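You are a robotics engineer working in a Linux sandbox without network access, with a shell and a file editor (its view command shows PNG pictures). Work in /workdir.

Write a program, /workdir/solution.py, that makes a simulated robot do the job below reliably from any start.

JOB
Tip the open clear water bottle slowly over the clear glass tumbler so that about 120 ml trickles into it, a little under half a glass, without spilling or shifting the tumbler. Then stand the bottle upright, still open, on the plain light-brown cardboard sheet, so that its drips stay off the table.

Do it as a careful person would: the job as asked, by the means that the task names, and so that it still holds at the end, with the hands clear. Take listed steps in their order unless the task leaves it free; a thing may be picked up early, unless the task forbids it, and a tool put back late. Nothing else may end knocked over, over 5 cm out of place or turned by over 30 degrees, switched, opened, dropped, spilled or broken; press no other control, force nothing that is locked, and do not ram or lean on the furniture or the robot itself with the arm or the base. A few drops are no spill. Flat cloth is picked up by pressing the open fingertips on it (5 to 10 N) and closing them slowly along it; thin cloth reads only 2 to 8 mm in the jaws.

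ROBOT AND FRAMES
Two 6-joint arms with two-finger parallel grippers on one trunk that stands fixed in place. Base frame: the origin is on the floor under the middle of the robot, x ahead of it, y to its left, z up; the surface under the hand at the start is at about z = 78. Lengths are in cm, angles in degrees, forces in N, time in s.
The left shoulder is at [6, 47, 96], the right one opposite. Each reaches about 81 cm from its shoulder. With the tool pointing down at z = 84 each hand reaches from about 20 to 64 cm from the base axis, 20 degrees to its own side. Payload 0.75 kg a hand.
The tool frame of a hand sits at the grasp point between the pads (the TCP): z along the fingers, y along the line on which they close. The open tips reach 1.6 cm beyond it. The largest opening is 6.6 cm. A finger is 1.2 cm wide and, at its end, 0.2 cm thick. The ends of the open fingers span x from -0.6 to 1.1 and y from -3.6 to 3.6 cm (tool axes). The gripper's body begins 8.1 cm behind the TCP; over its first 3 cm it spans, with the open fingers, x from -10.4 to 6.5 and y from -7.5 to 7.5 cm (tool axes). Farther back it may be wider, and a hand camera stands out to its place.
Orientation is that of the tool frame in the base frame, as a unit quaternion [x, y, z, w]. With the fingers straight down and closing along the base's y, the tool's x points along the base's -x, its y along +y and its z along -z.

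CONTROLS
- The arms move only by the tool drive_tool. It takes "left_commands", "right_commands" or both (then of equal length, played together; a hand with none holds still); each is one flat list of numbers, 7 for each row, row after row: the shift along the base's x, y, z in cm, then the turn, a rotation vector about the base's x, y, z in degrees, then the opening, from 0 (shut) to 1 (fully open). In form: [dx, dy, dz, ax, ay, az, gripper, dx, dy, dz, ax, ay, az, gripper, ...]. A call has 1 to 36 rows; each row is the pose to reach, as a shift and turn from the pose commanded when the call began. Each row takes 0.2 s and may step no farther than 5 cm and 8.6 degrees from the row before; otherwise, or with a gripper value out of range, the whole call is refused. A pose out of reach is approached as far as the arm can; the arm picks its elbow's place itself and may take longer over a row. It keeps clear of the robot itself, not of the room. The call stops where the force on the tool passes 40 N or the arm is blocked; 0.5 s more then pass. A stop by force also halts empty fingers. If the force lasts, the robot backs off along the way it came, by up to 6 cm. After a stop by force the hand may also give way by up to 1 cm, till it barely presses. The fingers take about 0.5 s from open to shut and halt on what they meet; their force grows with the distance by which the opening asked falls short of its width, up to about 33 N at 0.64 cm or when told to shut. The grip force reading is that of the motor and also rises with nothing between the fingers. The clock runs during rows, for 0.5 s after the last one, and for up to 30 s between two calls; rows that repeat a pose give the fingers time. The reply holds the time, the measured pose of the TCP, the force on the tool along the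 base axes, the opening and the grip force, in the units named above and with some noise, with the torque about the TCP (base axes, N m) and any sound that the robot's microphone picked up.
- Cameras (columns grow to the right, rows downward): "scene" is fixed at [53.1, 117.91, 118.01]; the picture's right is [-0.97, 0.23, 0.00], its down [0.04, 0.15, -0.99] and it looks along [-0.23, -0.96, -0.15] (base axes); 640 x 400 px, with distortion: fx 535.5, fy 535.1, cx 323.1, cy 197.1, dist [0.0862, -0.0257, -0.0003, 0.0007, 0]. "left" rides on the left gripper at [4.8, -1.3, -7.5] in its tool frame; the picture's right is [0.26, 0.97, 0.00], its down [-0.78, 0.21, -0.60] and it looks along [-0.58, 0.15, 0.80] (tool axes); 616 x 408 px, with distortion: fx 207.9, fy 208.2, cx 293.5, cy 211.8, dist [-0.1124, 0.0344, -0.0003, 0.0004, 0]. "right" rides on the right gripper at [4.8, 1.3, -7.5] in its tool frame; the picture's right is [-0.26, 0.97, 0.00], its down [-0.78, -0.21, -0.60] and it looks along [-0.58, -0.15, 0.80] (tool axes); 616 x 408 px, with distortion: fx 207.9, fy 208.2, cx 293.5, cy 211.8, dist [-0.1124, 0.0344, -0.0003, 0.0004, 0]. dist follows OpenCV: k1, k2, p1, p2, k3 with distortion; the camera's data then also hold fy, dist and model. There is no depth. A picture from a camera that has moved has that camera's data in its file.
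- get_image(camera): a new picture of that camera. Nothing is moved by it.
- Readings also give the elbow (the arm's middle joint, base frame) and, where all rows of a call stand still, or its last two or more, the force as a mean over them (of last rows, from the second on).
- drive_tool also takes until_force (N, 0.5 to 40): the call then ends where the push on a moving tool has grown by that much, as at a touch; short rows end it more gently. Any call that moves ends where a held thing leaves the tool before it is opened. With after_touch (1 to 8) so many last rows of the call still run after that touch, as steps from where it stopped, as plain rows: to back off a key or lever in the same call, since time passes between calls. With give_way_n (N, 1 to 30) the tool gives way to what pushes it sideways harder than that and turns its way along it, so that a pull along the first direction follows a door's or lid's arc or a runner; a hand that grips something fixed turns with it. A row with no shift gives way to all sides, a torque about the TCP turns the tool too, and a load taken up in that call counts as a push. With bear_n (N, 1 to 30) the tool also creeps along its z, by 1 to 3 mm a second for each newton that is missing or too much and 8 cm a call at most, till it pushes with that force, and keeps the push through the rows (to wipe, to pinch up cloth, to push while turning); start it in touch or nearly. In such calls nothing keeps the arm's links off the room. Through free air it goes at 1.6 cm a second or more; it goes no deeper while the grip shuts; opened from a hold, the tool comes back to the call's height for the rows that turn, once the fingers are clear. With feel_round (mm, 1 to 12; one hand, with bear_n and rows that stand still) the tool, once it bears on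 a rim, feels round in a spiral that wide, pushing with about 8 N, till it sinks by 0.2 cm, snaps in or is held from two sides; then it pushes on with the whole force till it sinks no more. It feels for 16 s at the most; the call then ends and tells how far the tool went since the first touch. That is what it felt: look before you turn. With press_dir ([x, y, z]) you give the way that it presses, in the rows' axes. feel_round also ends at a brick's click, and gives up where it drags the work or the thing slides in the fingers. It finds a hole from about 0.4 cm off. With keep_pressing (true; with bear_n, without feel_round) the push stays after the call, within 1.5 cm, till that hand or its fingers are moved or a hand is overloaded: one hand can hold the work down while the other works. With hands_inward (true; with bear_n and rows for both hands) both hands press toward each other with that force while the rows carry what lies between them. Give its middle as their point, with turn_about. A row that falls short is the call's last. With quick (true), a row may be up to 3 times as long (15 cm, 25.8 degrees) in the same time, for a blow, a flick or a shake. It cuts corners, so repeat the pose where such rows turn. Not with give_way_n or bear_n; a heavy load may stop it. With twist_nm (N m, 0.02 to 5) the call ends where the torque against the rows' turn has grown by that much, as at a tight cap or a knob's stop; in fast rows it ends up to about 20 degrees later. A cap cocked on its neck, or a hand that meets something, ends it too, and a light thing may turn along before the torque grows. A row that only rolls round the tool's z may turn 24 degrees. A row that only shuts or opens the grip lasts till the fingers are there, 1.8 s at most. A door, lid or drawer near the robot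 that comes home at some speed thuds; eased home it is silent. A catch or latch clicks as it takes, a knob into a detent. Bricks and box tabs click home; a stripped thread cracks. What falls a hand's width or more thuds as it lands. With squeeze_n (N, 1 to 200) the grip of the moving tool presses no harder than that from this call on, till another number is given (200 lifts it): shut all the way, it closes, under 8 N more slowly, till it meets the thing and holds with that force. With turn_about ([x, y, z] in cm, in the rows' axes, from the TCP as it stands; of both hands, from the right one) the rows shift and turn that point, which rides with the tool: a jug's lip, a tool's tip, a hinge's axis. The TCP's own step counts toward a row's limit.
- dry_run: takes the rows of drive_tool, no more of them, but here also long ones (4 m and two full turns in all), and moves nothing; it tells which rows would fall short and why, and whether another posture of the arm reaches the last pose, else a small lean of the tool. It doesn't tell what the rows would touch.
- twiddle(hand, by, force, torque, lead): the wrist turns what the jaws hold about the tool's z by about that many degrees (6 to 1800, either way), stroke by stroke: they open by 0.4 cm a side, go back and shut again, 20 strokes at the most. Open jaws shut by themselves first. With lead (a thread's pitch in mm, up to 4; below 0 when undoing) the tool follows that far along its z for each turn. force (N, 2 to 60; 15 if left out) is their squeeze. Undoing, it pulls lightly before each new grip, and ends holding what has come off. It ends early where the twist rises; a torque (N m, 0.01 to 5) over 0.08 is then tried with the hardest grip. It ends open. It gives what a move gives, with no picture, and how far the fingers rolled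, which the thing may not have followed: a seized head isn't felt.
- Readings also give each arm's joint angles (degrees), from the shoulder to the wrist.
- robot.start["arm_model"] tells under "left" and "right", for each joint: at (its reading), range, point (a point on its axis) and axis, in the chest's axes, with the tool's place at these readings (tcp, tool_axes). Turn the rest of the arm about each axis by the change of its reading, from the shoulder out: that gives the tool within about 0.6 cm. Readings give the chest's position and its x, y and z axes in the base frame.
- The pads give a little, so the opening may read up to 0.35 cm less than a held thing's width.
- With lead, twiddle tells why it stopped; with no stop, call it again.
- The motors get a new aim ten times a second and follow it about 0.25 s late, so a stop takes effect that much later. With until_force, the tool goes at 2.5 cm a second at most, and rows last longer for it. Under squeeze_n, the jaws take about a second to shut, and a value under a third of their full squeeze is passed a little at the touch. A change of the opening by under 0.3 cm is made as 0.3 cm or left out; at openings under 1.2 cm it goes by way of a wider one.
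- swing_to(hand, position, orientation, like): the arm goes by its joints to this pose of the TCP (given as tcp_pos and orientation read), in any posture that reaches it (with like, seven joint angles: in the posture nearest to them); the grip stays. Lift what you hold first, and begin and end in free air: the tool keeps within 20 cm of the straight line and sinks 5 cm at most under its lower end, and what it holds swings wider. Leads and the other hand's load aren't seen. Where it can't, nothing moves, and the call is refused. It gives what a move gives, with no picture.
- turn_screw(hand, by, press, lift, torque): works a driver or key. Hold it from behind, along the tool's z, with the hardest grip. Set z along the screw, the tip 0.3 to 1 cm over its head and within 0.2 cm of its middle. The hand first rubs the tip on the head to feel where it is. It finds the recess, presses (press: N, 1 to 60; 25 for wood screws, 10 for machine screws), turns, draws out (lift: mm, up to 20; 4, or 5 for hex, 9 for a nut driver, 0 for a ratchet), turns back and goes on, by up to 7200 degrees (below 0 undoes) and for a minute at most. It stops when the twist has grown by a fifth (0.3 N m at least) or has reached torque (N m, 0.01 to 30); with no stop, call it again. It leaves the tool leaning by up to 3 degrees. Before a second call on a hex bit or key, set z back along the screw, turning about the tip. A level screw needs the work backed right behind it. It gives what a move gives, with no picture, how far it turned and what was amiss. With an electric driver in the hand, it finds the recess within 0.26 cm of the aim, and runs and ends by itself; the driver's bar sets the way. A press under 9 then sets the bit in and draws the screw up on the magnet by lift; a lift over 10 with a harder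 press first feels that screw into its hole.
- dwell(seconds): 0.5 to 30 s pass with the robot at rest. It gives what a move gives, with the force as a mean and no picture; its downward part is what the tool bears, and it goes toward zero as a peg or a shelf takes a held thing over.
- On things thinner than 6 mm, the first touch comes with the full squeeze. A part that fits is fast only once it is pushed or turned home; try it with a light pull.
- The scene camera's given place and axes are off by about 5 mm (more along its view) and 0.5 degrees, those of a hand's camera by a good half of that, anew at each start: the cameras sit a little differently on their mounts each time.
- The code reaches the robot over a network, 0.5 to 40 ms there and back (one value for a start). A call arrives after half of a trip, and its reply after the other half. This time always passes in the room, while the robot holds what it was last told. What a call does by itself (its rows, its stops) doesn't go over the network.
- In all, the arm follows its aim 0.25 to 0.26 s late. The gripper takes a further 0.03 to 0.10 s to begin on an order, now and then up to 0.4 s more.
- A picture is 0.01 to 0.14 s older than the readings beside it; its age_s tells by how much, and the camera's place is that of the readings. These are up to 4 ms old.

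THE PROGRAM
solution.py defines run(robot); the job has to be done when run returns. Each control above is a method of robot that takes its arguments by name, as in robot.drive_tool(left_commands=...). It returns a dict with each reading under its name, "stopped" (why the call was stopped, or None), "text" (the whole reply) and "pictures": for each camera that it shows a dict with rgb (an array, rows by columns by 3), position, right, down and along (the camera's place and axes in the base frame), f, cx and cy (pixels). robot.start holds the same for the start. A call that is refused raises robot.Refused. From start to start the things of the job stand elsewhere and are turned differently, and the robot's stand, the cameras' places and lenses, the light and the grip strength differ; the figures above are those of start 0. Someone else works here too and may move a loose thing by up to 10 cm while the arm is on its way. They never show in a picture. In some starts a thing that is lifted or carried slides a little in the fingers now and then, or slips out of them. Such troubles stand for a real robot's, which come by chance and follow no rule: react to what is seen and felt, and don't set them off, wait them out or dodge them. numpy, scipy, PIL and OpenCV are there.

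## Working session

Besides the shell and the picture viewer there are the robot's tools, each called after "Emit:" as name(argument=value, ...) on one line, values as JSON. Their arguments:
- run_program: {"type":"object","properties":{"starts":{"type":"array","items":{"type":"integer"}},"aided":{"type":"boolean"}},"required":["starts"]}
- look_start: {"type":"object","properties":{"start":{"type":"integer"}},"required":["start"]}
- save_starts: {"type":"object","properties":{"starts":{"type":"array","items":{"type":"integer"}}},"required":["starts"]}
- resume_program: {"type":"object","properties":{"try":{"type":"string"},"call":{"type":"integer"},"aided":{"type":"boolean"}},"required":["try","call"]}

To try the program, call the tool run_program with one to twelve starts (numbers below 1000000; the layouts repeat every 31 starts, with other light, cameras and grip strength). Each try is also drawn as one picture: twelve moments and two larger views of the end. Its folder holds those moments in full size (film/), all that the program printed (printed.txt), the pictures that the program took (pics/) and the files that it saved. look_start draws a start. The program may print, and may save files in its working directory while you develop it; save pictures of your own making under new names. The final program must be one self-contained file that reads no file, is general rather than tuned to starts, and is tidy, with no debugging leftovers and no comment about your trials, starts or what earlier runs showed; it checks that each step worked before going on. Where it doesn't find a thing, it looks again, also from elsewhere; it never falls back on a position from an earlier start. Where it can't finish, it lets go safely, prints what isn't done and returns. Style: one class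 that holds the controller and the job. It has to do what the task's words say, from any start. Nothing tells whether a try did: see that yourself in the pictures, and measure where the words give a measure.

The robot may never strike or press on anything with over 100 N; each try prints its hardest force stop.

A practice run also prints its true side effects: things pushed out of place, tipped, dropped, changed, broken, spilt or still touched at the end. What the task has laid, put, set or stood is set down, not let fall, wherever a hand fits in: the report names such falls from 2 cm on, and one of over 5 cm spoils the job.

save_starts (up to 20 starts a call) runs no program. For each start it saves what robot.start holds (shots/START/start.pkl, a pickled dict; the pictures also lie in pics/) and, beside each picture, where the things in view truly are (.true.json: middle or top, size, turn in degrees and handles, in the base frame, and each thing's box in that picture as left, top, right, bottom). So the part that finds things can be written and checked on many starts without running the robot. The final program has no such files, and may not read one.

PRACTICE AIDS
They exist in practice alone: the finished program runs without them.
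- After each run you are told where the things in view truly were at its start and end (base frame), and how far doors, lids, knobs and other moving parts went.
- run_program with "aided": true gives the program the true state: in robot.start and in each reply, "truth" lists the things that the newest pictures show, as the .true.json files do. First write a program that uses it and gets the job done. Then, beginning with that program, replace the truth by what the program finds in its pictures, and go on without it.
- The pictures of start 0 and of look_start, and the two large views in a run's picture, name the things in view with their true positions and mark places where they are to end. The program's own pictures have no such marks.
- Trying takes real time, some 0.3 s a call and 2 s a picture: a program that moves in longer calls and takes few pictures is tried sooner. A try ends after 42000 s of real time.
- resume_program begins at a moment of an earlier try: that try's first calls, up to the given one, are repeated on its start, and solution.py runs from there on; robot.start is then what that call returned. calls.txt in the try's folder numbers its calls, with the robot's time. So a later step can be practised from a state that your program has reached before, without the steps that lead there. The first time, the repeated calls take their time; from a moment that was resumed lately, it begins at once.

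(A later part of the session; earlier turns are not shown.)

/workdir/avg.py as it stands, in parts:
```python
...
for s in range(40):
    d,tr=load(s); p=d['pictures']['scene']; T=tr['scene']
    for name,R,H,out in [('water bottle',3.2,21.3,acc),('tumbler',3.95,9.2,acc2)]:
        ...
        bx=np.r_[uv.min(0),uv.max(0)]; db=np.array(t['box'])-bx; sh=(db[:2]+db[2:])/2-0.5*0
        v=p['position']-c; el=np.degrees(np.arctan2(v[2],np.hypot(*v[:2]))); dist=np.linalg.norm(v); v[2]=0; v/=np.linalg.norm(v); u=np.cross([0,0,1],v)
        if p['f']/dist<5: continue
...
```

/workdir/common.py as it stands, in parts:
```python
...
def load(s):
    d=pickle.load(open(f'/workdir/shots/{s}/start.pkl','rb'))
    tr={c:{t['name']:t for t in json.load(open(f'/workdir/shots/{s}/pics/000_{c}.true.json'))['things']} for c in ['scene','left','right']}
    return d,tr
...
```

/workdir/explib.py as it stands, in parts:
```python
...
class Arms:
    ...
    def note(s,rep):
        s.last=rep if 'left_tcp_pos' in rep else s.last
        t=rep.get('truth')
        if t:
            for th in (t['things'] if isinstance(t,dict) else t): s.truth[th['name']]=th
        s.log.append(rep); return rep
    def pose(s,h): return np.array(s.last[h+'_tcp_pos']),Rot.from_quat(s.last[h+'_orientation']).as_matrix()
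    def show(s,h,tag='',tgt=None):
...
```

View /workdir/view/a.png

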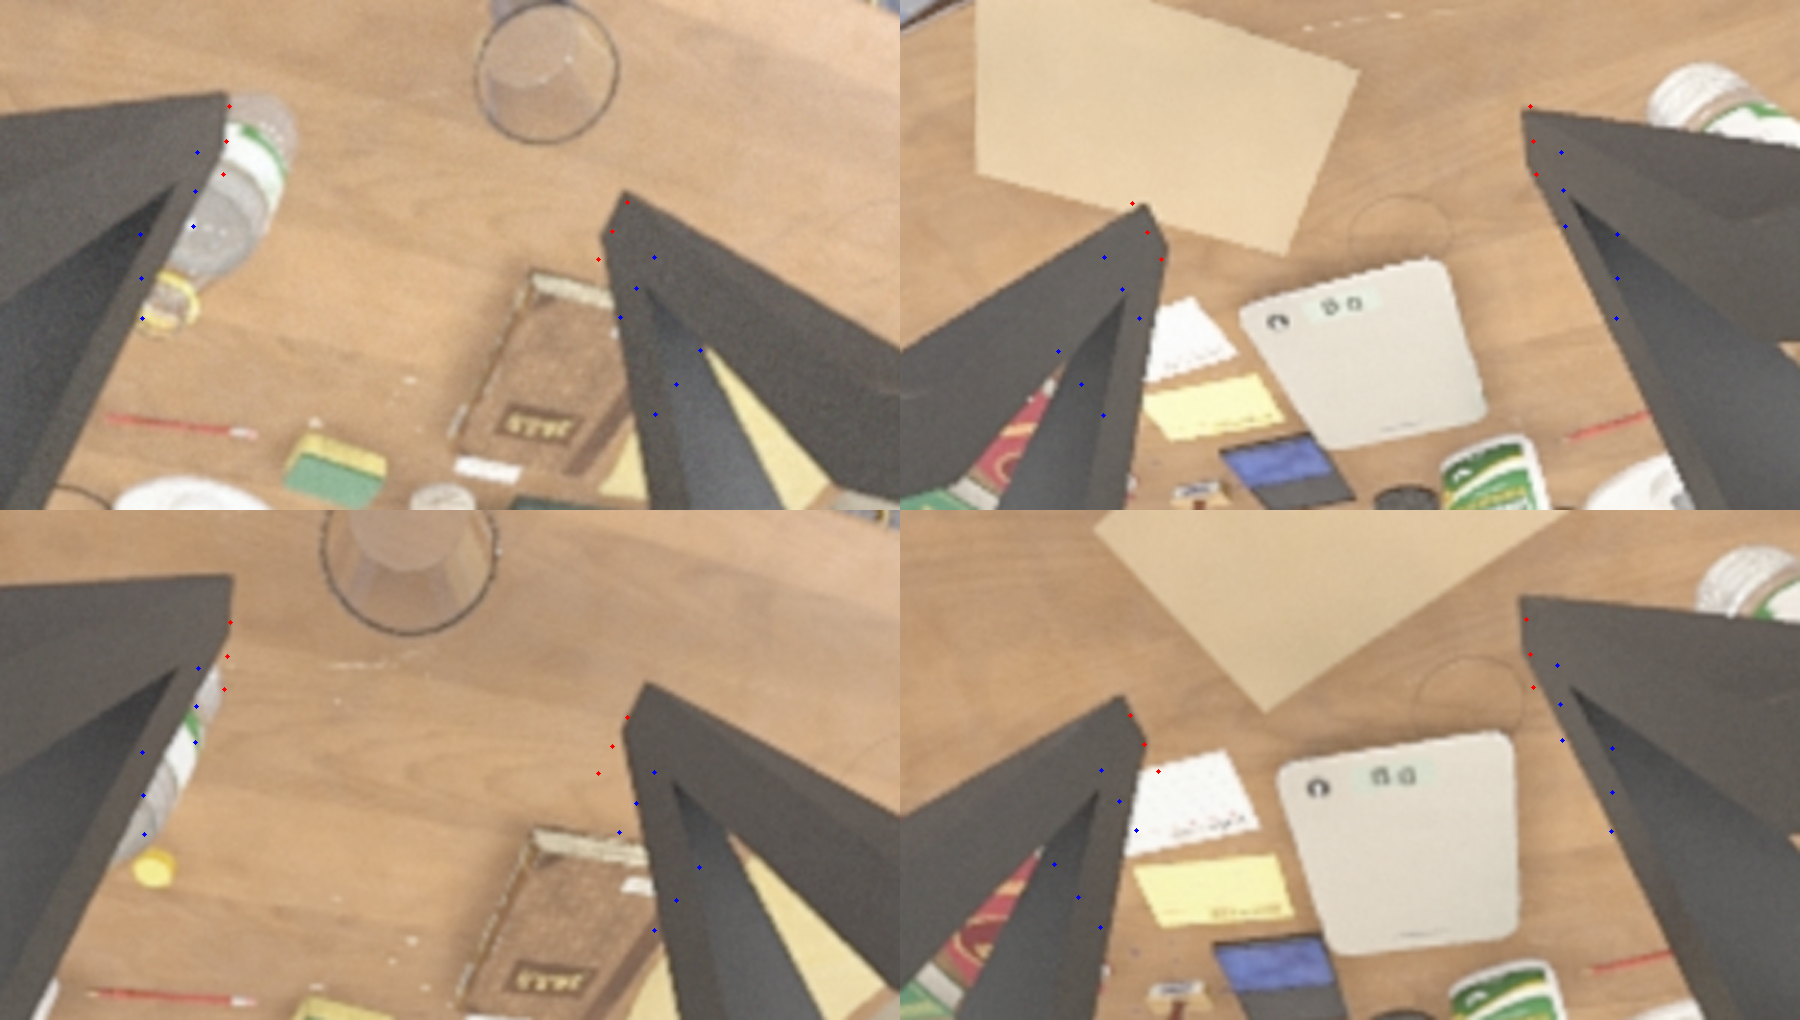

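```bash
cd /workdir; mkdir -p src; cat > src/a_head.py <<'E'
"""Pour about 120 ml from the water bottle into the tumbler, then stand the bottle on the cardboard.

One hand takes the bottle from the side and tips it by rolling its wrist. The other hand's camera
watches the bottle's mouth and the water level. Lengths are in cm, angles in degrees, volumes in ml.
"""
from types import SimpleNamespace

import cv2
import numpy as np
from scipy import ndimage
from scipy.spatial.transform import Rotation

UP = np.array([0.0, 0.0, 1.0])
TABLE = 78.0

# The bottle, from its foot up.
BOTTLE_RADIUS, BOTTLE_HEIGHT = 3.15, 21.3
LABEL_LOW, LABEL_HIGH = 6.2, 11.15
RING_RADIUS, RING_HEIGHT = 1.55, 20.0
MOUTH_RADIUS = 1.2

# The tumbler; its inside is a cone.
RIM_RADIUS, RIM_HEIGHT = 3.85, 9.2
FLOOR_RADIUS, FLOOR_HEIGHT = 3.2, 0.8
INNER_RIM_RADIUS = 3.7

SHEET_HALF = np.array([11.5, 7.9])

# The arms.
UPPER_ARM, FOREARM, WRIST_TO_TCP, ELBOW_OFFSET = 30.6, 30.0, 20.0, 11.3
# Outline of a finger as its camera sees it: tool x, distance out from the pad, tool z.
FINGER = np.array([[-1.0, 0.0, -2.0], [-0.25, 0.0, 1.6], [0.75, 0.0, 1.6], [0.9, 1.3, -1.0]])


class Failure(Exception):
    """A step of the job cannot be finished."""


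# ---------------------------------------------------------------- geometry

def unit(v):
    return v / np.linalg.norm(v, axis=-1, keepdims=True)


def heading(angle):
    """The level unit vector with this azimuth."""
    return np.array([np.cos(np.radians(angle)), np.sin(np.radians(angle)), 0.0])


def azimuth(v):
    return np.degrees(np.arctan2(v[1], v[0]))


def at_height(point, z):
    return np.array([point[0], point[1], z])


def apart(a, b):
    """Distance of two points as seen from above."""
    return np.hypot(a[0] - b[0], a[1] - b[1])


def turn(vector):
    return Rotation.from_rotvec(vector, degrees=True).as_matrix()


def turn_between(start, end):
    return Rotation.from_matrix(end @ start.T).as_rotvec(degrees=True)


def tilt(axis):
    return np.degrees(np.arccos(np.clip(axis[2], -1, 1)))


def tool_frame(yaw, pitch):
    """Tool axes for fingers that point along yaw and dip by pitch, with the camera below them."""
    along = heading(yaw) * np.cos(np.radians(pitch)) - UP * np.sin(np.radians(pitch))
    across = heading(yaw + 90)
    return np.stack([np.cross(across, along), across, along], axis=1)


def spokes(axis, toward, angles):
    """Unit vectors square to the axis, at these angles from the side that faces `toward`."""
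    front = unit(toward - axis * (toward @ axis))
    angles = np.radians(angles)[:, None]
    return np.cos(angles) * front + np.sin(angles) * np.cross(axis, front)

E
cat > src/b_vision.py <<'E'

# ---------------------------------------------------------------- pictures

def project(shot, points):
    """Pixels of points in the base frame; those behind the camera land outside the picture."""
    local = (points - shot.position) @ shot.axes.T
    xy = np.clip(local[..., :2] / np.maximum(local[..., 2:], 1e-3), -5, 5)
    r2 = (xy ** 2).sum(-1, keepdims=True)
    return xy * (1 + r2 * (shot.dist[0] + r2 * shot.dist[1])) * shot.focal + shot.centre


def sample(image, pixels):
    pixels = np.asarray(pixels, np.float32)
    grid = pixels.reshape(len(pixels), -1, 2)
    values = cv2.remap(image, grid, None, cv2.INTER_LINEAR, borderMode=cv2.BORDER_REPLICATE)
    return values.reshape(pixels.shape[:-1] + image.shape[2:])


def finger_outline(side, gap):
    return np.stack([FINGER[:, 0], side * (gap / 2 + FINGER[:, 1]), FINGER[:, 2]], axis=1)


def make_shot(picture, mount, gap=None):
    """A hand camera's picture as log colours, with the tool's pose and the part clear of fingers."""
    axes = np.array([picture["right"], picture["down"], picture["along"]], float)
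    tool = axes.T @ mount.axes
    tcp = np.array(picture["position"], float) - tool @ mount.position
    shot = SimpleNamespace(
        axes=axes, tool=tool, tcp=tcp, position=tcp + tool @ (mount.position + mount.shift),
        focal=np.array([picture["f"], picture.get("fy", picture["f"])]),
        centre=np.array([picture["cx"], picture["cy"]]), dist=picture.get("dist", (0, 0)),
        colour=np.log(np.asarray(picture["rgb"], np.float32) + 12))
    free = np.zeros(shot.colour.shape[:2], np.uint8)
    free[2:-2, 2:-2] = 1
    for side in (-1, 1) if gap is not None else ():
        corners = project(shot, tcp + finger_outline(side, gap) @ tool.T)
        corners[[0, 3]] = corners[[1, 2]] + 900 * unit(corners[[0, 3]] - corners[[1, 2]])
        cv2.fillPoly(free, [np.int32(corners)], 0)
        cv2.polylines(free, [np.int32(corners)], True, 0, 7)
    shot.free = free.astype(np.float32)
    return shot


def darkness(colour):
    return -colour.mean(-1)


def greenness(colour):
    return colour[..., 1] - np.maximum(colour[..., 0], colour[..., 2])


def yellowness(colour):
    return colour[..., 1] - colour[..., 2] - np.abs(colour[..., 0] - colour[..., 1])


def greyness(colour):
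    """Rises from wood to water, glass and paper."""
    return colour[..., 2] - colour[..., 0]


STEP = 0.5  # pixels between the samples across an outline


def rise(values, blur):
    """Height of a step up along the second axis."""
    return ndimage.gaussian_filter1d(values, blur / STEP, 1, order=1, mode="nearest") * 2.5 * blur / STEP


def ridge(values, half_width):
    """How far a value stands out over both its neighbours along the second axis."""
    smooth = ndimage.gaussian_filter1d(values, max(0.5, half_width / 4) / STEP, 1, mode="nearest")
    k = int(round(half_width / STEP))
    padded = np.pad(smooth, ((0, 0), (k, k)), mode="edge")
    return smooth - np.maximum(padded[:, :-2 * k], padded[:, 2 * k:])


def saturate(values, half):
    values = np.maximum(values, 0)
    return values / (values + half)


def curve(points, inward, cue, weight=1.0):
    """A piece of outline; `cue` rates colour profiles that run across it toward `inward`."""
    return SimpleNamespace(points=points, inward=inward, cue=cue, weight=weight)


def across(shot, piece):
    pixels = project(shot, piece.points)
    normals = unit(np.gradient(pixels, axis=0)[:, ::-1] * [1, -1] + 1e-9)
    inward = project(shot, piece.points + 0.05 * piece.inward) - pixels
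    return pixels, normals * np.where((normals * inward).sum(1) < 0, -1, 1)[:, None]


def responses(shot, piece, reach):
    """Cue values across a piece of outline, and where they can be seen."""
    pixels, normals = across(shot, piece)
    offsets = np.arange(-reach, reach + STEP / 2, STEP)
    spots = pixels[:, None] + offsets[:, None] * normals[:, None]
    return piece.cue(sample(shot.colour, spots)), sample(shot.free, spots) > 0.99


def align(shot, outline, spread, prior=0.02):
    """Find the parameters at which outline(parameters) lies best on the picture.

    A cross-entropy search, from blurred cues to sharp ones, around zero and within about
    `spread`. Gives the parameters and, for each piece, its mean cue and the share of it in view.
    """
    rng = np.random.default_rng(0)
    spread = np.asarray(spread, float)
    best = np.zeros(len(spread))
    for scope in (1.0, 0.35, 0.12):
        pieces = outline(best * spread)
        pixels, normals = (np.vstack(part) for part in zip(*(across(shot, p) for p in pieces)))
        moved = [np.vstack([p.points for p in outline((best + 0.01 * e) * spread)])
                 for e in np.eye(len(best))]
        slopes = np.stack([((project(shot, m) - pixels) * normals).sum(1) / 0.01 for m in moved])
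        sway = np.linalg.norm(slopes, axis=0)
        reach = int(np.clip(2.5 * scope * np.median(sway), 4, 70)) + 8
        table = []
        for piece in pieces:
            values, seen = responses(shot, piece, reach)
            table.append(np.where(seen, values, 0.15) * piece.weight / len(values))
        table = np.vstack(table) / sum(p.weight for p in pieces)
        mean, cover = np.zeros(len(best)), np.eye(len(best)) * scope ** 2
        for blur in np.geomspace(max(0.35 * scope * np.median(sway), 0.5), 0.4, 10):
            soft = ndimage.gaussian_filter1d(table, blur / STEP, 1, mode="nearest")
            tries = rng.multivariate_normal(mean, cover, 900)
            index = np.clip((tries @ slopes + reach) / STEP + 0.5, 0, table.shape[1] - 1).astype(int)
            score = soft[np.arange(len(soft)), index].sum(1)
            score -= prior / (1 + blur) * ((best + tries) ** 2).sum(1) / 2
            elite = tries[np.argsort(score)[-60:]]
            mean, cover = elite.mean(0), 1.5 * np.cov(elite.T).reshape(cover.shape) + 0.1 * cover
        best = best + mean
    match, in_view = [], []
    for piece in outline(best * spread):
        values, seen = responses(shot, piece, 12)
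        middle = values.shape[1] // 2
        seen = seen[:, middle]
        match.append(values[seen, middle - 1:middle + 2].max(1).mean() if seen.any() else 0.0)
        in_view.append(seen.mean())
    return best * spread, np.array(match), np.array(in_view)


def lean(axis, angles):
    """The axis turned by two small angles about directions square to it."""
    return turn(angles @ spokes(axis, np.array([0.3, 0.2, -0.1]) + np.cross(axis, UP), [0, 90])) @ axis


def fit_fingers(shot, gap):
    """How far the fingers appear from where they should, in the tool's axes."""
    def cue(profiles):
        return saturate(rise(darkness(profiles), 1.2), 0.4)

    def outline(shift):
        pieces = []
        for side in (-1, 1):
            corners = shot.tcp + (finger_outline(side, gap) + shift) @ shot.tool.T
            for start, end in zip(corners[:-1], corners[1:]):
                points = start + np.linspace(0.1, 0.9, 12)[:, None] * (end - start)
                pieces.append(curve(points, unit(corners.mean(0) - points), cue))
        return pieces

    shift, match, _ = align(shot, outline, [0.35] * 3)
    return shift, match.mean()


def bottle_outline(shot, foot, axis):
    """The label's two green borders and two sides, and the yellow ring at the neck."""
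    view = shot.position - foot
    distance = np.linalg.norm(view - axis * (view @ axis))
    flank = np.degrees(np.arccos(min(BOTTLE_RADIUS / distance, 0.9)))
    zoom = shot.focal[0] / np.linalg.norm(view - RING_HEIGHT * axis)
    arc = BOTTLE_RADIUS * spokes(axis, view, np.linspace(-0.9, 0.9, 30) * flank)

    def border(profiles):
        return saturate(rise(greenness(profiles), 1.2), 0.1)

    def side(profiles):
        return saturate(np.linalg.norm(rise(profiles, 1.0), axis=-1), 0.25)

    def ring(profiles):
        return saturate(ridge(yellowness(profiles), np.clip(0.35 * zoom, 2.5, 6)), 0.12)

    pieces = [curve(foot + LABEL_LOW * axis + arc, axis, border),
              curve(foot + LABEL_HIGH * axis + arc, -axis, border)]
    heights = np.linspace(LABEL_LOW + 0.1, LABEL_HIGH - 0.1, 24)[:, None]
    for spoke in spokes(axis, view, [-flank, flank]):
        pieces.append(curve(foot + heights * axis + BOTTLE_RADIUS * spoke, -spoke, side, 0.8))
    circle = spokes(axis, view, np.linspace(-130, 130, 30))
    pieces.append(curve(foot + RING_HEIGHT * axis + RING_RADIUS * circle, -circle, ring))
    return pieces


def fit_bottle(shot, foot, axis, shift, angle):
    """The bottle near a guessed pose, which may be off by about `shift` and `angle`."""
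    middle = (LABEL_LOW + LABEL_HIGH) / 2

    def pose(x):
        leaning = lean(axis, x[3:])
        return foot + x[:3] + middle * (axis - leaning), leaning

    x, match, in_view = align(shot, lambda x: bottle_outline(shot, *pose(x)), [shift] * 3 + [angle] * 2)
    found_foot, found_axis = pose(x)
    return SimpleNamespace(foot=found_foot, axis=found_axis, match=match, in_view=in_view)

E
cat > vis.py <<'E'
import glob,pickle,json
for f in sorted(glob.glob('/workdir/src/[ab]_*.py')): exec(compile(open(f).read(),f,'exec'))
np.set_printoptions(precision=2,suppress=True,linewidth=200)
def mount_of(start,h):
    p=start['pictures'][h]; R=Rotation.from_quat(start[h+'_orientation']).as_matrix()
    return SimpleNamespace(axes=np.array([p['right'],p['down'],p['along']])@R,position=R.T@(p['position']-np.array(start[h+'_tcp_pos'])),shift=np.zeros(3))
def draw(shot,pieces,k=1,box=None,txt='',col=(0,0,255)):
    im=np.uint8(np.clip(np.exp(shot.colour)-12,0,255)*(.6+.4*shot.free[...,None]))[:,:,::-1]
    if box is None: box=(0,0,im.shape[1],im.shape[0])
    x0,y0,w,h=[int(v) for v in box]
    im=cv2.warpAffine(im,np.array([[k,0,-k*x0],[0,k,-k*y0]],float),(int(w*k),int(h*k)),flags=cv2.INTER_CUBIC)
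    for p in pieces:
        for u in project(shot,p.points if hasattr(p,'points') else p): cv2.circle(im,tuple(np.int32((u-[x0,y0])*k*8)),6,col,-1,cv2.LINE_AA,3)
    cv2.putText(im,txt,(3,13),0,.45,(0,255,255),1,cv2.LINE_AA); return im
def grid(ims,cols,out='/workdir/view/a.png'):
    ims=list(ims)
    while len(ims)%cols: ims.append(ims[0]*0)
    cv2.imwrite(out,np.vstack([np.hstack(ims[i:i+cols]) for i in range(0,len(ims),cols)]))
E
cat > t1.py <<'E'
from vis import *
import time
ims=[];S=[]
for s in range(40):
    d=pickle.load(open(f'shots/{s}/start.pkl','rb'))
    for h in ['left','right']:
        m=mount_of(d,h); sh=make_shot(d['pictures'][h],m); t=time.time()
        x,ma=fit_fingers(sh,6.6); S.append(np.r_[x,ma,m.position])
        if s in(0,7,9):
            ims.append(draw(sh,[np.linspace(a,b,10) for side in(-1,1) for c in [sh.tcp+(finger_outline(side,6.6)+x)@sh.tool.T] for a,b in zip(c[:-1],c[1:])],2,(140,120,300,170),f'{ma:.2f}'))
S=np.array(S); print(time.time()-t,S[::2].mean(0),S[1::2].mean(0),S[::2].std(0),S[:,3].min()); print(np.corrcoef(S[::2].T)[:3,4:])
grid(ims,3)
E
python3 t1.py
```

```text
0.030092716217041016 [ 0.28 -0.05  0.09  0.55  4.82 -1.27 -7.41] [ 0.3   0.03  0.05  0.54  4.81  1.28 -7.43] [0.27 0.19 0.24 0.02 0.07 0.07 0.03] 0.450740784406662
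[[ 0.6   0.03 -0.47]
 [-0.46  0.36  0.22]
 [-0.29  0.05  0.37]]
```

View /workdir/view/a.png

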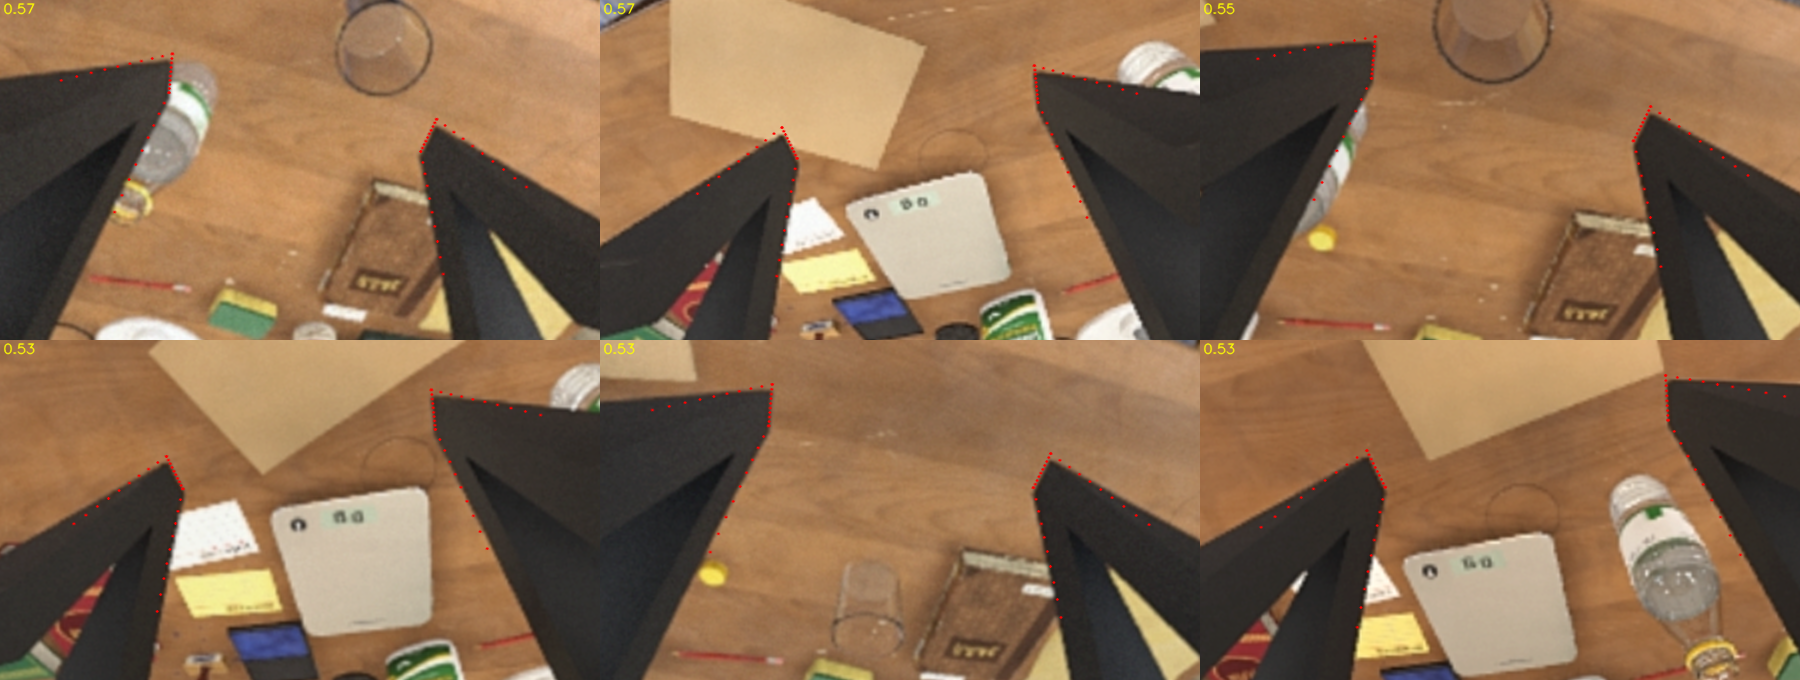

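```bash
cd /workdir; cat > t2.py <<'E'
from vis import *
import vis
F=FINGER.copy()
def cue(p): return saturate(rise(darkness(p),1.2),0.4)
for it in range(2):
  X=[]
  for s in range(0,40,2):
    d=pickle.load(open(f'shots/{s}/start.pkl','rb'))
    for h in ['left','right']:
        m=mount_of(d,h); sh=make_shot(d['pictures'][h],m)
        def outline(x):
            G=F.copy(); G[0,0]+=x[3]; G[2,0]+=x[4]; G[3,0]+=x[5]; G[3,1]+=x[6]
            out=[]
            for side in(-1,1):
                c=sh.tcp+(np.stack([G[:,0],side*(3.3+G[:,1]),G[:,2]],1)+x[:3])@sh.tool.T
                for a,b in zip(c[:-1],c[1:]):
                    P=a+np.linspace(.1,.9,12)[:,None]*(b-a); out.append(curve(P,unit(c.mean(0)-P),cue))
            return out
        x,ma,_=align(sh,outline,[.35]*3+[.2]*4); X.append(np.r_[x,ma.mean()])
  X=np.array(X); x=np.median(X,0); print(x,X.std(0))
  F[0,0]+=x[3]; F[2,0]+=x[4]; F[3,0]+=x[5]; F[3,1]+=x[6]; F[:,0]+=x[0]; print(F)
E
python3 t2.py
```

```text
[ 0.22 -0.05 -0.    0.02 -0.04  0.21  0.06  0.61] [0.23 0.15 0.21 0.02 0.02 0.02 0.02 0.02]
[[-0.77  0.   -2.  ]
 [-0.03  0.    1.6 ]
 [ 0.93  0.    1.6 ]
 [ 1.33  1.36 -1.  ]]
[-0.02 -0.05 -0.02  0.02  0.01  0.04  0.01  0.61] [0.23 0.15 0.21 0.03 0.02 0.02 0.01 0.02]
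[[-0.77  0.   -2.  ]
 [-0.06  0.    1.6 ]
 [ 0.91  0.    1.6 ]
 [ 1.35  1.37 -1.  ]]
```

```bash
cd /workdir; sed -i 's/^FINGER = .*/FINGER = np.array([[-0.77, 0.0, -2.0], [-0.06, 0.0, 1.6], [0.91, 0.0, 1.6], [1.35, 1.37, -1.0]])/' src/a_head.py
cat > t3.py <<'E'
from vis import *
import time
L=pickle.load(open('runs/004_start1/log.pkl','rb')); L2=pickle.load(open('runs/005_start1/log.pkl','rb')); h='right'
m=mount_of(L[0],h); x,_=fit_fingers(make_shot(L[0]['pictures'][h],m),6.6); m.shift=-x; print(x)
ims=[]; gap=6.6
for i,r in enumerate(L[1:]+L2[1:]):
    if 'right_finger_gap' in r: gap=r['right_finger_gap']
    if h in r['pictures'] and (i<33 or i%12==2 or i>95):
        sh=make_shot(r['pictures'][h],m,gap); T=[t for t in r['truth'] if t['name']=='water bottle'][0]
        if i<33: foot,axis=np.array(T['centre'])-10.65*UP,UP
        else: foot,axis=sh.tcp+sh.tool@last[0],sh.tool@last[1]
        t=time.time(); b=fit_bottle(sh,foot,axis,1.0,3.0); t=time.time()-t
        last=sh.tool.T@(b.foot-sh.tcp),sh.tool.T@b.axis
        k=(sh.tcp-b.foot)@b.axis; g=sh.tool.T@(b.foot+k*b.axis-sh.tcp)
        print(i,f'{t:.2f}','height',round(k,2),'axis pt in tool',g,'axis',last[1],'world err',b.foot+10.65*b.axis-T['centre'],b.match,b.in_view)
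        ims.append(draw(sh,bottle_outline(sh,b.foot,b.axis),1.1,(170,0,280,370),str(i)))
grid([ims[i] for i in (0,1,3,6,7,8,9,10,12,13,15,-1)],6)
E
python3 t3.py
```

```text
[-0.28  0.45  0.07]
5 0.05 height 9.8 axis pt in tool [-2.76  0.34 14.97] axis [-0.98  0.02 -0.18] world err [ 0.25  0.81 -1.42] [0.55 0.29 0.68 0.45 0.2 ] [1. 1. 1. 1. 1.]
7 0.05 height 9.95 axis pt in tool [-0.97  0.24  7.99] axis [-0.99  0.05 -0.12] world err [ 0.12  0.12 -1.27] [0.64 0.43 0.59 0.39 0.3 ] [1. 1. 1. 1. 1.]
9 0.06 height 9.86 axis pt in tool [-1.13 -0.04  8.06] axis [-0.99  0.05 -0.14] world err [ 0.2   0.19 -1.2 ] [0.64 0.43 0.56 0.39 0.24] [1. 1. 1. 1. 1.]
11 0.06 height 10.32 axis pt in tool [-0.79 -0.09  5.66] axis [-0.99  0.05 -0.14] world err [ 0.3   0.13 -1.09] [0.66 0.45 0.52 0.53 0.28] [1. 1. 1. 1. 1.]
13 0.06 height 10.14 axis pt in tool [-0.76 -0.01  5.59] axis [-0.99  0.05 -0.14] world err [ 0.26  0.13 -1.11] [0.63 0.44 0.52 0.54 0.3 ] [1. 1. 1. 1. 1.]
15 0.06 height 10.1 axis pt in tool [-0.75  0.08  5.57] axis [-0.99  0.05 -0.13] world err [ 0.28  0.12 -1.12] [0.66 0.42 0.51 0.54 0.23] [1. 1. 1. 1. 1.]
17 0.06 height 10.17 axis pt in tool [-0.65  0.02  4.47] axis [-0.99  0.06 -0.14] world err [ 0.46  0.18 -1.03] [0.68 0.38 0.49 0.58 0.27] [1. 1. 1. 1. 1.]
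19 0.06 height 10.15 axis pt in tool [-0.51 -0.15  3.3 ] axis [-0.99  0.04 -0.15] world err [ 0.47  0.2  -0.92] [0.69 0.39 0.55 0.59 0.29] [1. 1. 1. 1. 1.]
21 0.06 height 10.22 axis pt in tool [-0.39 -0.18  2.39] axis [-0.99  0.04 -0.16] world err [ 0.46  0.19 -0.89] [0.7  0.42 0.6  0.66 0.24] [1.   1.   1.   0.71 1.  ]
23 0.06 height 10.19 axis pt in tool [-0.23 -0.19  1.45] axis [-0.99  0.04 -0.15] world err [ 0.55  0.17 -0.86] [0.7  0.44 0.62 0.73 0.23] [1.   1.   1.   0.62 1.  ]
25 0.06 height 10.31 axis pt in tool [-0.13 -0.2   0.82] axis [-0.99  0.05 -0.15] world err [ 0.57  0.14 -0.94] [0.74 0.43 0.63 0.71 0.21] [1.   1.   0.75 0.58 1.  ]
27 0.06 height 10.27 axis pt in tool [-0.03 -0.23  0.09] axis [-0.99  0.05 -0.16] world err [ 0.58  0.17 -0.82] [0.75 0.44 0.61 0.72 0.21] [1.   1.   0.58 0.5  1.  ]
29 0.06 height 10.22 axis pt in tool [-0.14 -0.13  0.61] axis [-0.98  0.07 -0.21] world err [ 1.01  0.51 -0.84] [0.74 0.28 0.66 0.69 0.16] [1.   0.87 0.54 0.46 1.  ]
31 0.06 height 10.29 axis pt in tool [-0.16 -0.13  0.56] axis [-0.96  0.06 -0.26] world err [ 0.88  0.39 -0.93] [0.77 0.34 0.62 0.66 0.19] [1.   0.83 0.54 0.46 1.  ]
50 0.06 height 10.3 axis pt in tool [-0.15 -0.08  0.55] axis [-0.96  0.07 -0.26] world err [ 0.89  1.17 -0.25] [0.65 0.36 0.76 0.58 0.25] [1.   0.83 0.54 0.46 1.  ]
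62 0.06 height 10.3 axis pt in tool [-0.14 -0.08  0.53] axis [-0.97  0.07 -0.25] world err [ 0.86  1.24 -0.2 ] [0.66 0.35 0.76 0.59 0.27] [1.   0.83 0.54 0.46 1.  ]
74 0.06 height 9.85 axis pt in tool [-0.14 -0.1   0.56] axis [-0.97  0.07 -0.23] world err [ 0.72  1.68 -0.17] [0.43 0.65 0.73 0.57 0.34] [1.   0.9  0.46 0.42 1.  ]
86 0.06 height 9.83 axis pt in tool [-0.15 -0.1   0.58] axis [-0.97  0.06 -0.23] world err [ 0.8   1.64 -0.12] [0.43 0.65 0.71 0.56 0.34] [1.   0.9  0.46 0.42 1.  ]
98 0.06 height 10.24 axis pt in tool [-0.08 -0.12  0.46] axis [-0.99  0.04 -0.14] world err [ 0.8   0.76 -0.7 ] [0.71 0.3  0.68 0.64 0.16] [1.   0.87 0.5  0.46 1.  ]
```

View /workdir/view/a.png

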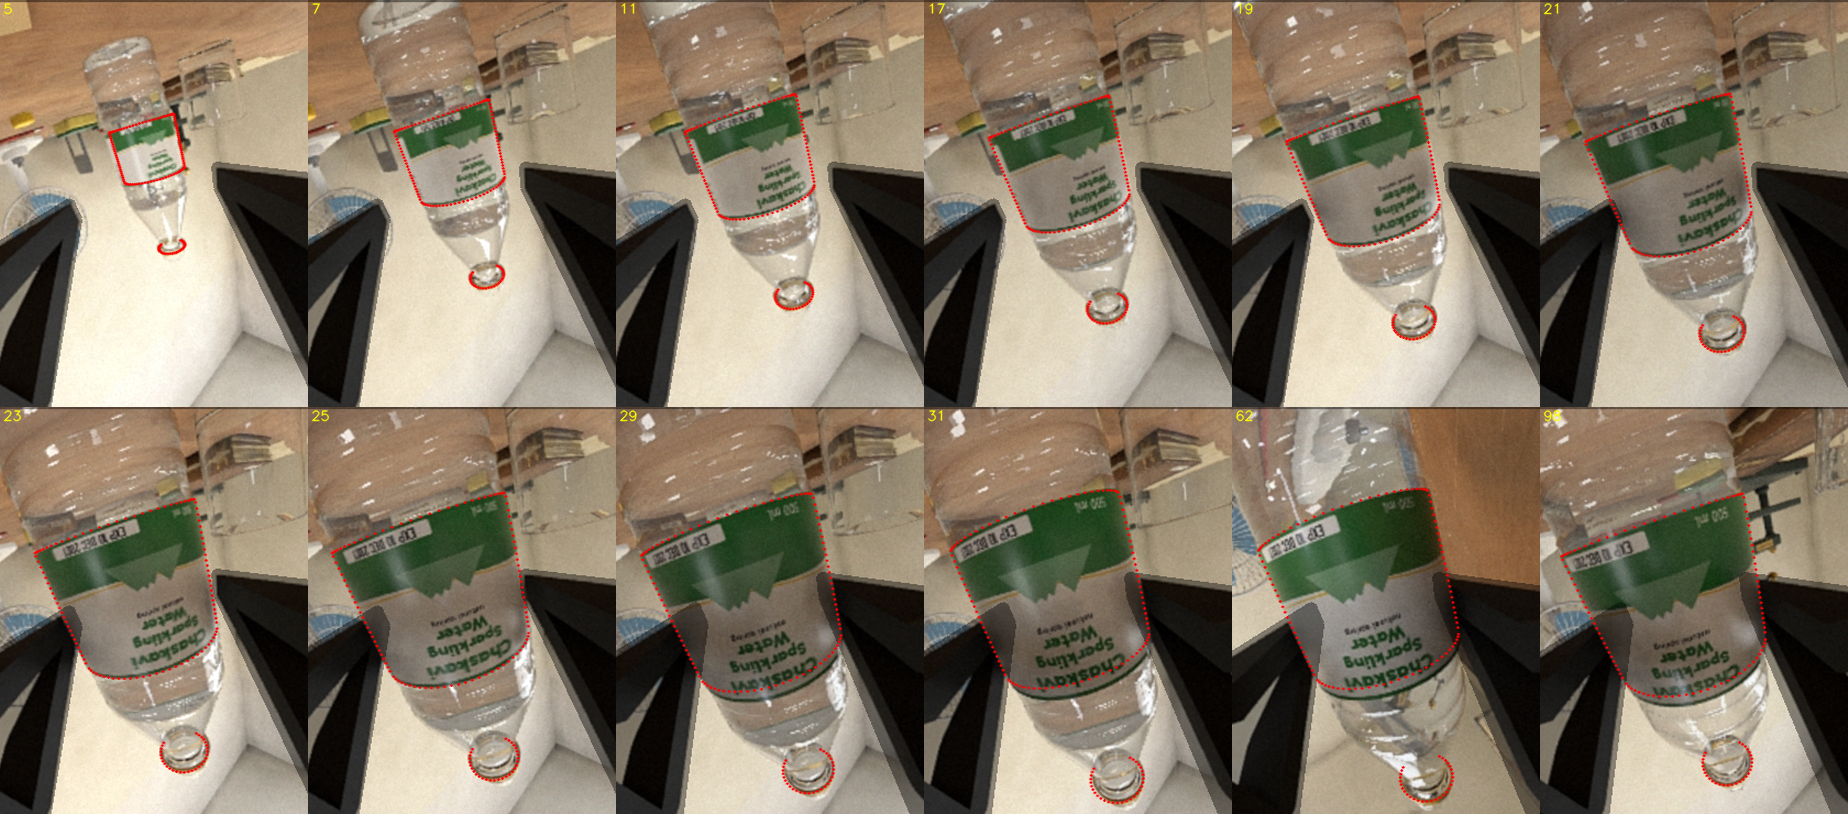

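```bash
cd /workdir; cat > t4.py <<'E'
import vis
from vis import *
L=pickle.load(open('runs/004_start1/log.pkl','rb')); h='right'
m=mount_of(L[0],h); x,_=fit_fingers(make_shot(L[0]['pictures'][h],m),6.6); m.shift=-x
gap=6.6
for i,r in enumerate(L[1:]):
    if 'right_finger_gap' in r: gap=r['right_finger_gap']
    if h in r['pictures']:
        sh=make_shot(r['pictures'][h],m,gap); T=[t for t in r['truth'] if t['name']=='water bottle'][0]
        vis.LABEL_HIGH,vis.RING_HEIGHT,vis.RING_RADIUS=11.3,20,1.5
        b=fit_bottle(sh,np.array(T['centre'])-10.65*UP,UP,1.0,3.0)
        def pose(x):
            a=lean(b.axis,x[3:5]); return b.foot+x[:3]+8.7*(b.axis-a),a
        def outl(x):
            vis.LABEL_HIGH,vis.RING_HEIGHT,vis.RING_RADIUS=11.3+x[5],20+x[6],1.5+x[7]
            return bottle_outline(sh,*pose(x))
        x,ma,_=align(sh,outl,[.3]*3+[2,2,.2,.3,.1],prior=.003); f,a=pose(x)
        k=(sh.tcp-f)@a; g=sh.tool.T@(f+k*a-sh.tcp)
        print(i,x[5:]+[11.3,20,1.5],round(k,2),g,sh.tool.T@a,'werr',f+10.65*a-T['centre'],ma)
E
python3 t4.py
```

```text
5 [11.38 19.93  1.53] 10.38 [-3.4   0.37 15.05] [-0.97  0.03 -0.22] werr [ 0.36  0.96 -1.39] [0.59 0.38 0.68 0.45 0.22]
7 [11.34 19.97  1.49] 10.27 [-1.56  0.39  8.57] [-0.98  0.04 -0.18] werr [ 0.48  0.68 -1.14] [0.67 0.4  0.58 0.45 0.33]
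9 [11.41 19.89  1.54] 10.27 [-1.81  0.1   8.64] [-0.98  0.04 -0.21] werr [ 0.57  0.75 -1.07] [0.66 0.44 0.55 0.45 0.25]
11 [11.08 19.63  1.48] 10.4 [-0.94 -0.07  5.55] [-0.99  0.05 -0.17] werr [ 0.23  0.07 -1.  ] [0.67 0.45 0.51 0.54 0.28]
13 [11.08 19.56  1.5 ] 10.22 [-0.93 -0.01  5.49] [-0.98  0.05 -0.17] werr [ 0.2   0.07 -1.  ] [0.65 0.45 0.52 0.53 0.31]
15 [11.07 19.71  1.4 ] 10.18 [-0.9   0.09  5.49] [-0.99  0.05 -0.16] werr [ 0.22  0.08 -1.03] [0.67 0.43 0.51 0.54 0.27]
17 [11.18 19.74  1.52] 10.21 [-0.74  0.02  4.46] [-0.98  0.06 -0.16] werr [ 0.45  0.17 -0.98] [0.69 0.4  0.48 0.58 0.27]
19 [11.2  19.7   1.46] 10.19 [-0.63 -0.13  3.31] [-0.98  0.05 -0.18] werr [ 0.48  0.23 -0.85] [0.71 0.43 0.55 0.63 0.31]
21 [11.19 19.66  1.46] 10.23 [-0.47 -0.17  2.4 ] [-0.98  0.04 -0.19] werr [ 0.46  0.21 -0.83] [0.71 0.43 0.59 0.68 0.25]
23 [11.16 19.68  1.47] 10.17 [-0.26 -0.19  1.42] [-0.98  0.05 -0.18] werr [ 0.52  0.16 -0.81] [0.71 0.46 0.62 0.74 0.25]
25 [11.18 19.99  1.46] 10.29 [-0.15 -0.22  0.84] [-0.99  0.05 -0.16] werr [ 0.59  0.15 -0.92] [0.75 0.43 0.61 0.71 0.23]
27 [11.09 19.85  1.43] 10.24 [-0.02 -0.19  0.03] [-0.98  0.05 -0.17] werr [ 0.51  0.15 -0.78] [0.75 0.48 0.58 0.73 0.23]
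29 [11.62 20.45  1.51] 10.24 [-0.13 -0.12  0.62] [-0.98  0.07 -0.19] werr [ 1.01  0.52 -0.87] [0.74 0.52 0.65 0.7  0.19]
31 [11.62 20.42  1.41] 10.3 [-0.15 -0.11  0.56] [-0.97  0.07 -0.25] werr [ 0.86  0.4  -0.94] [0.77 0.6  0.6  0.67 0.24]
```

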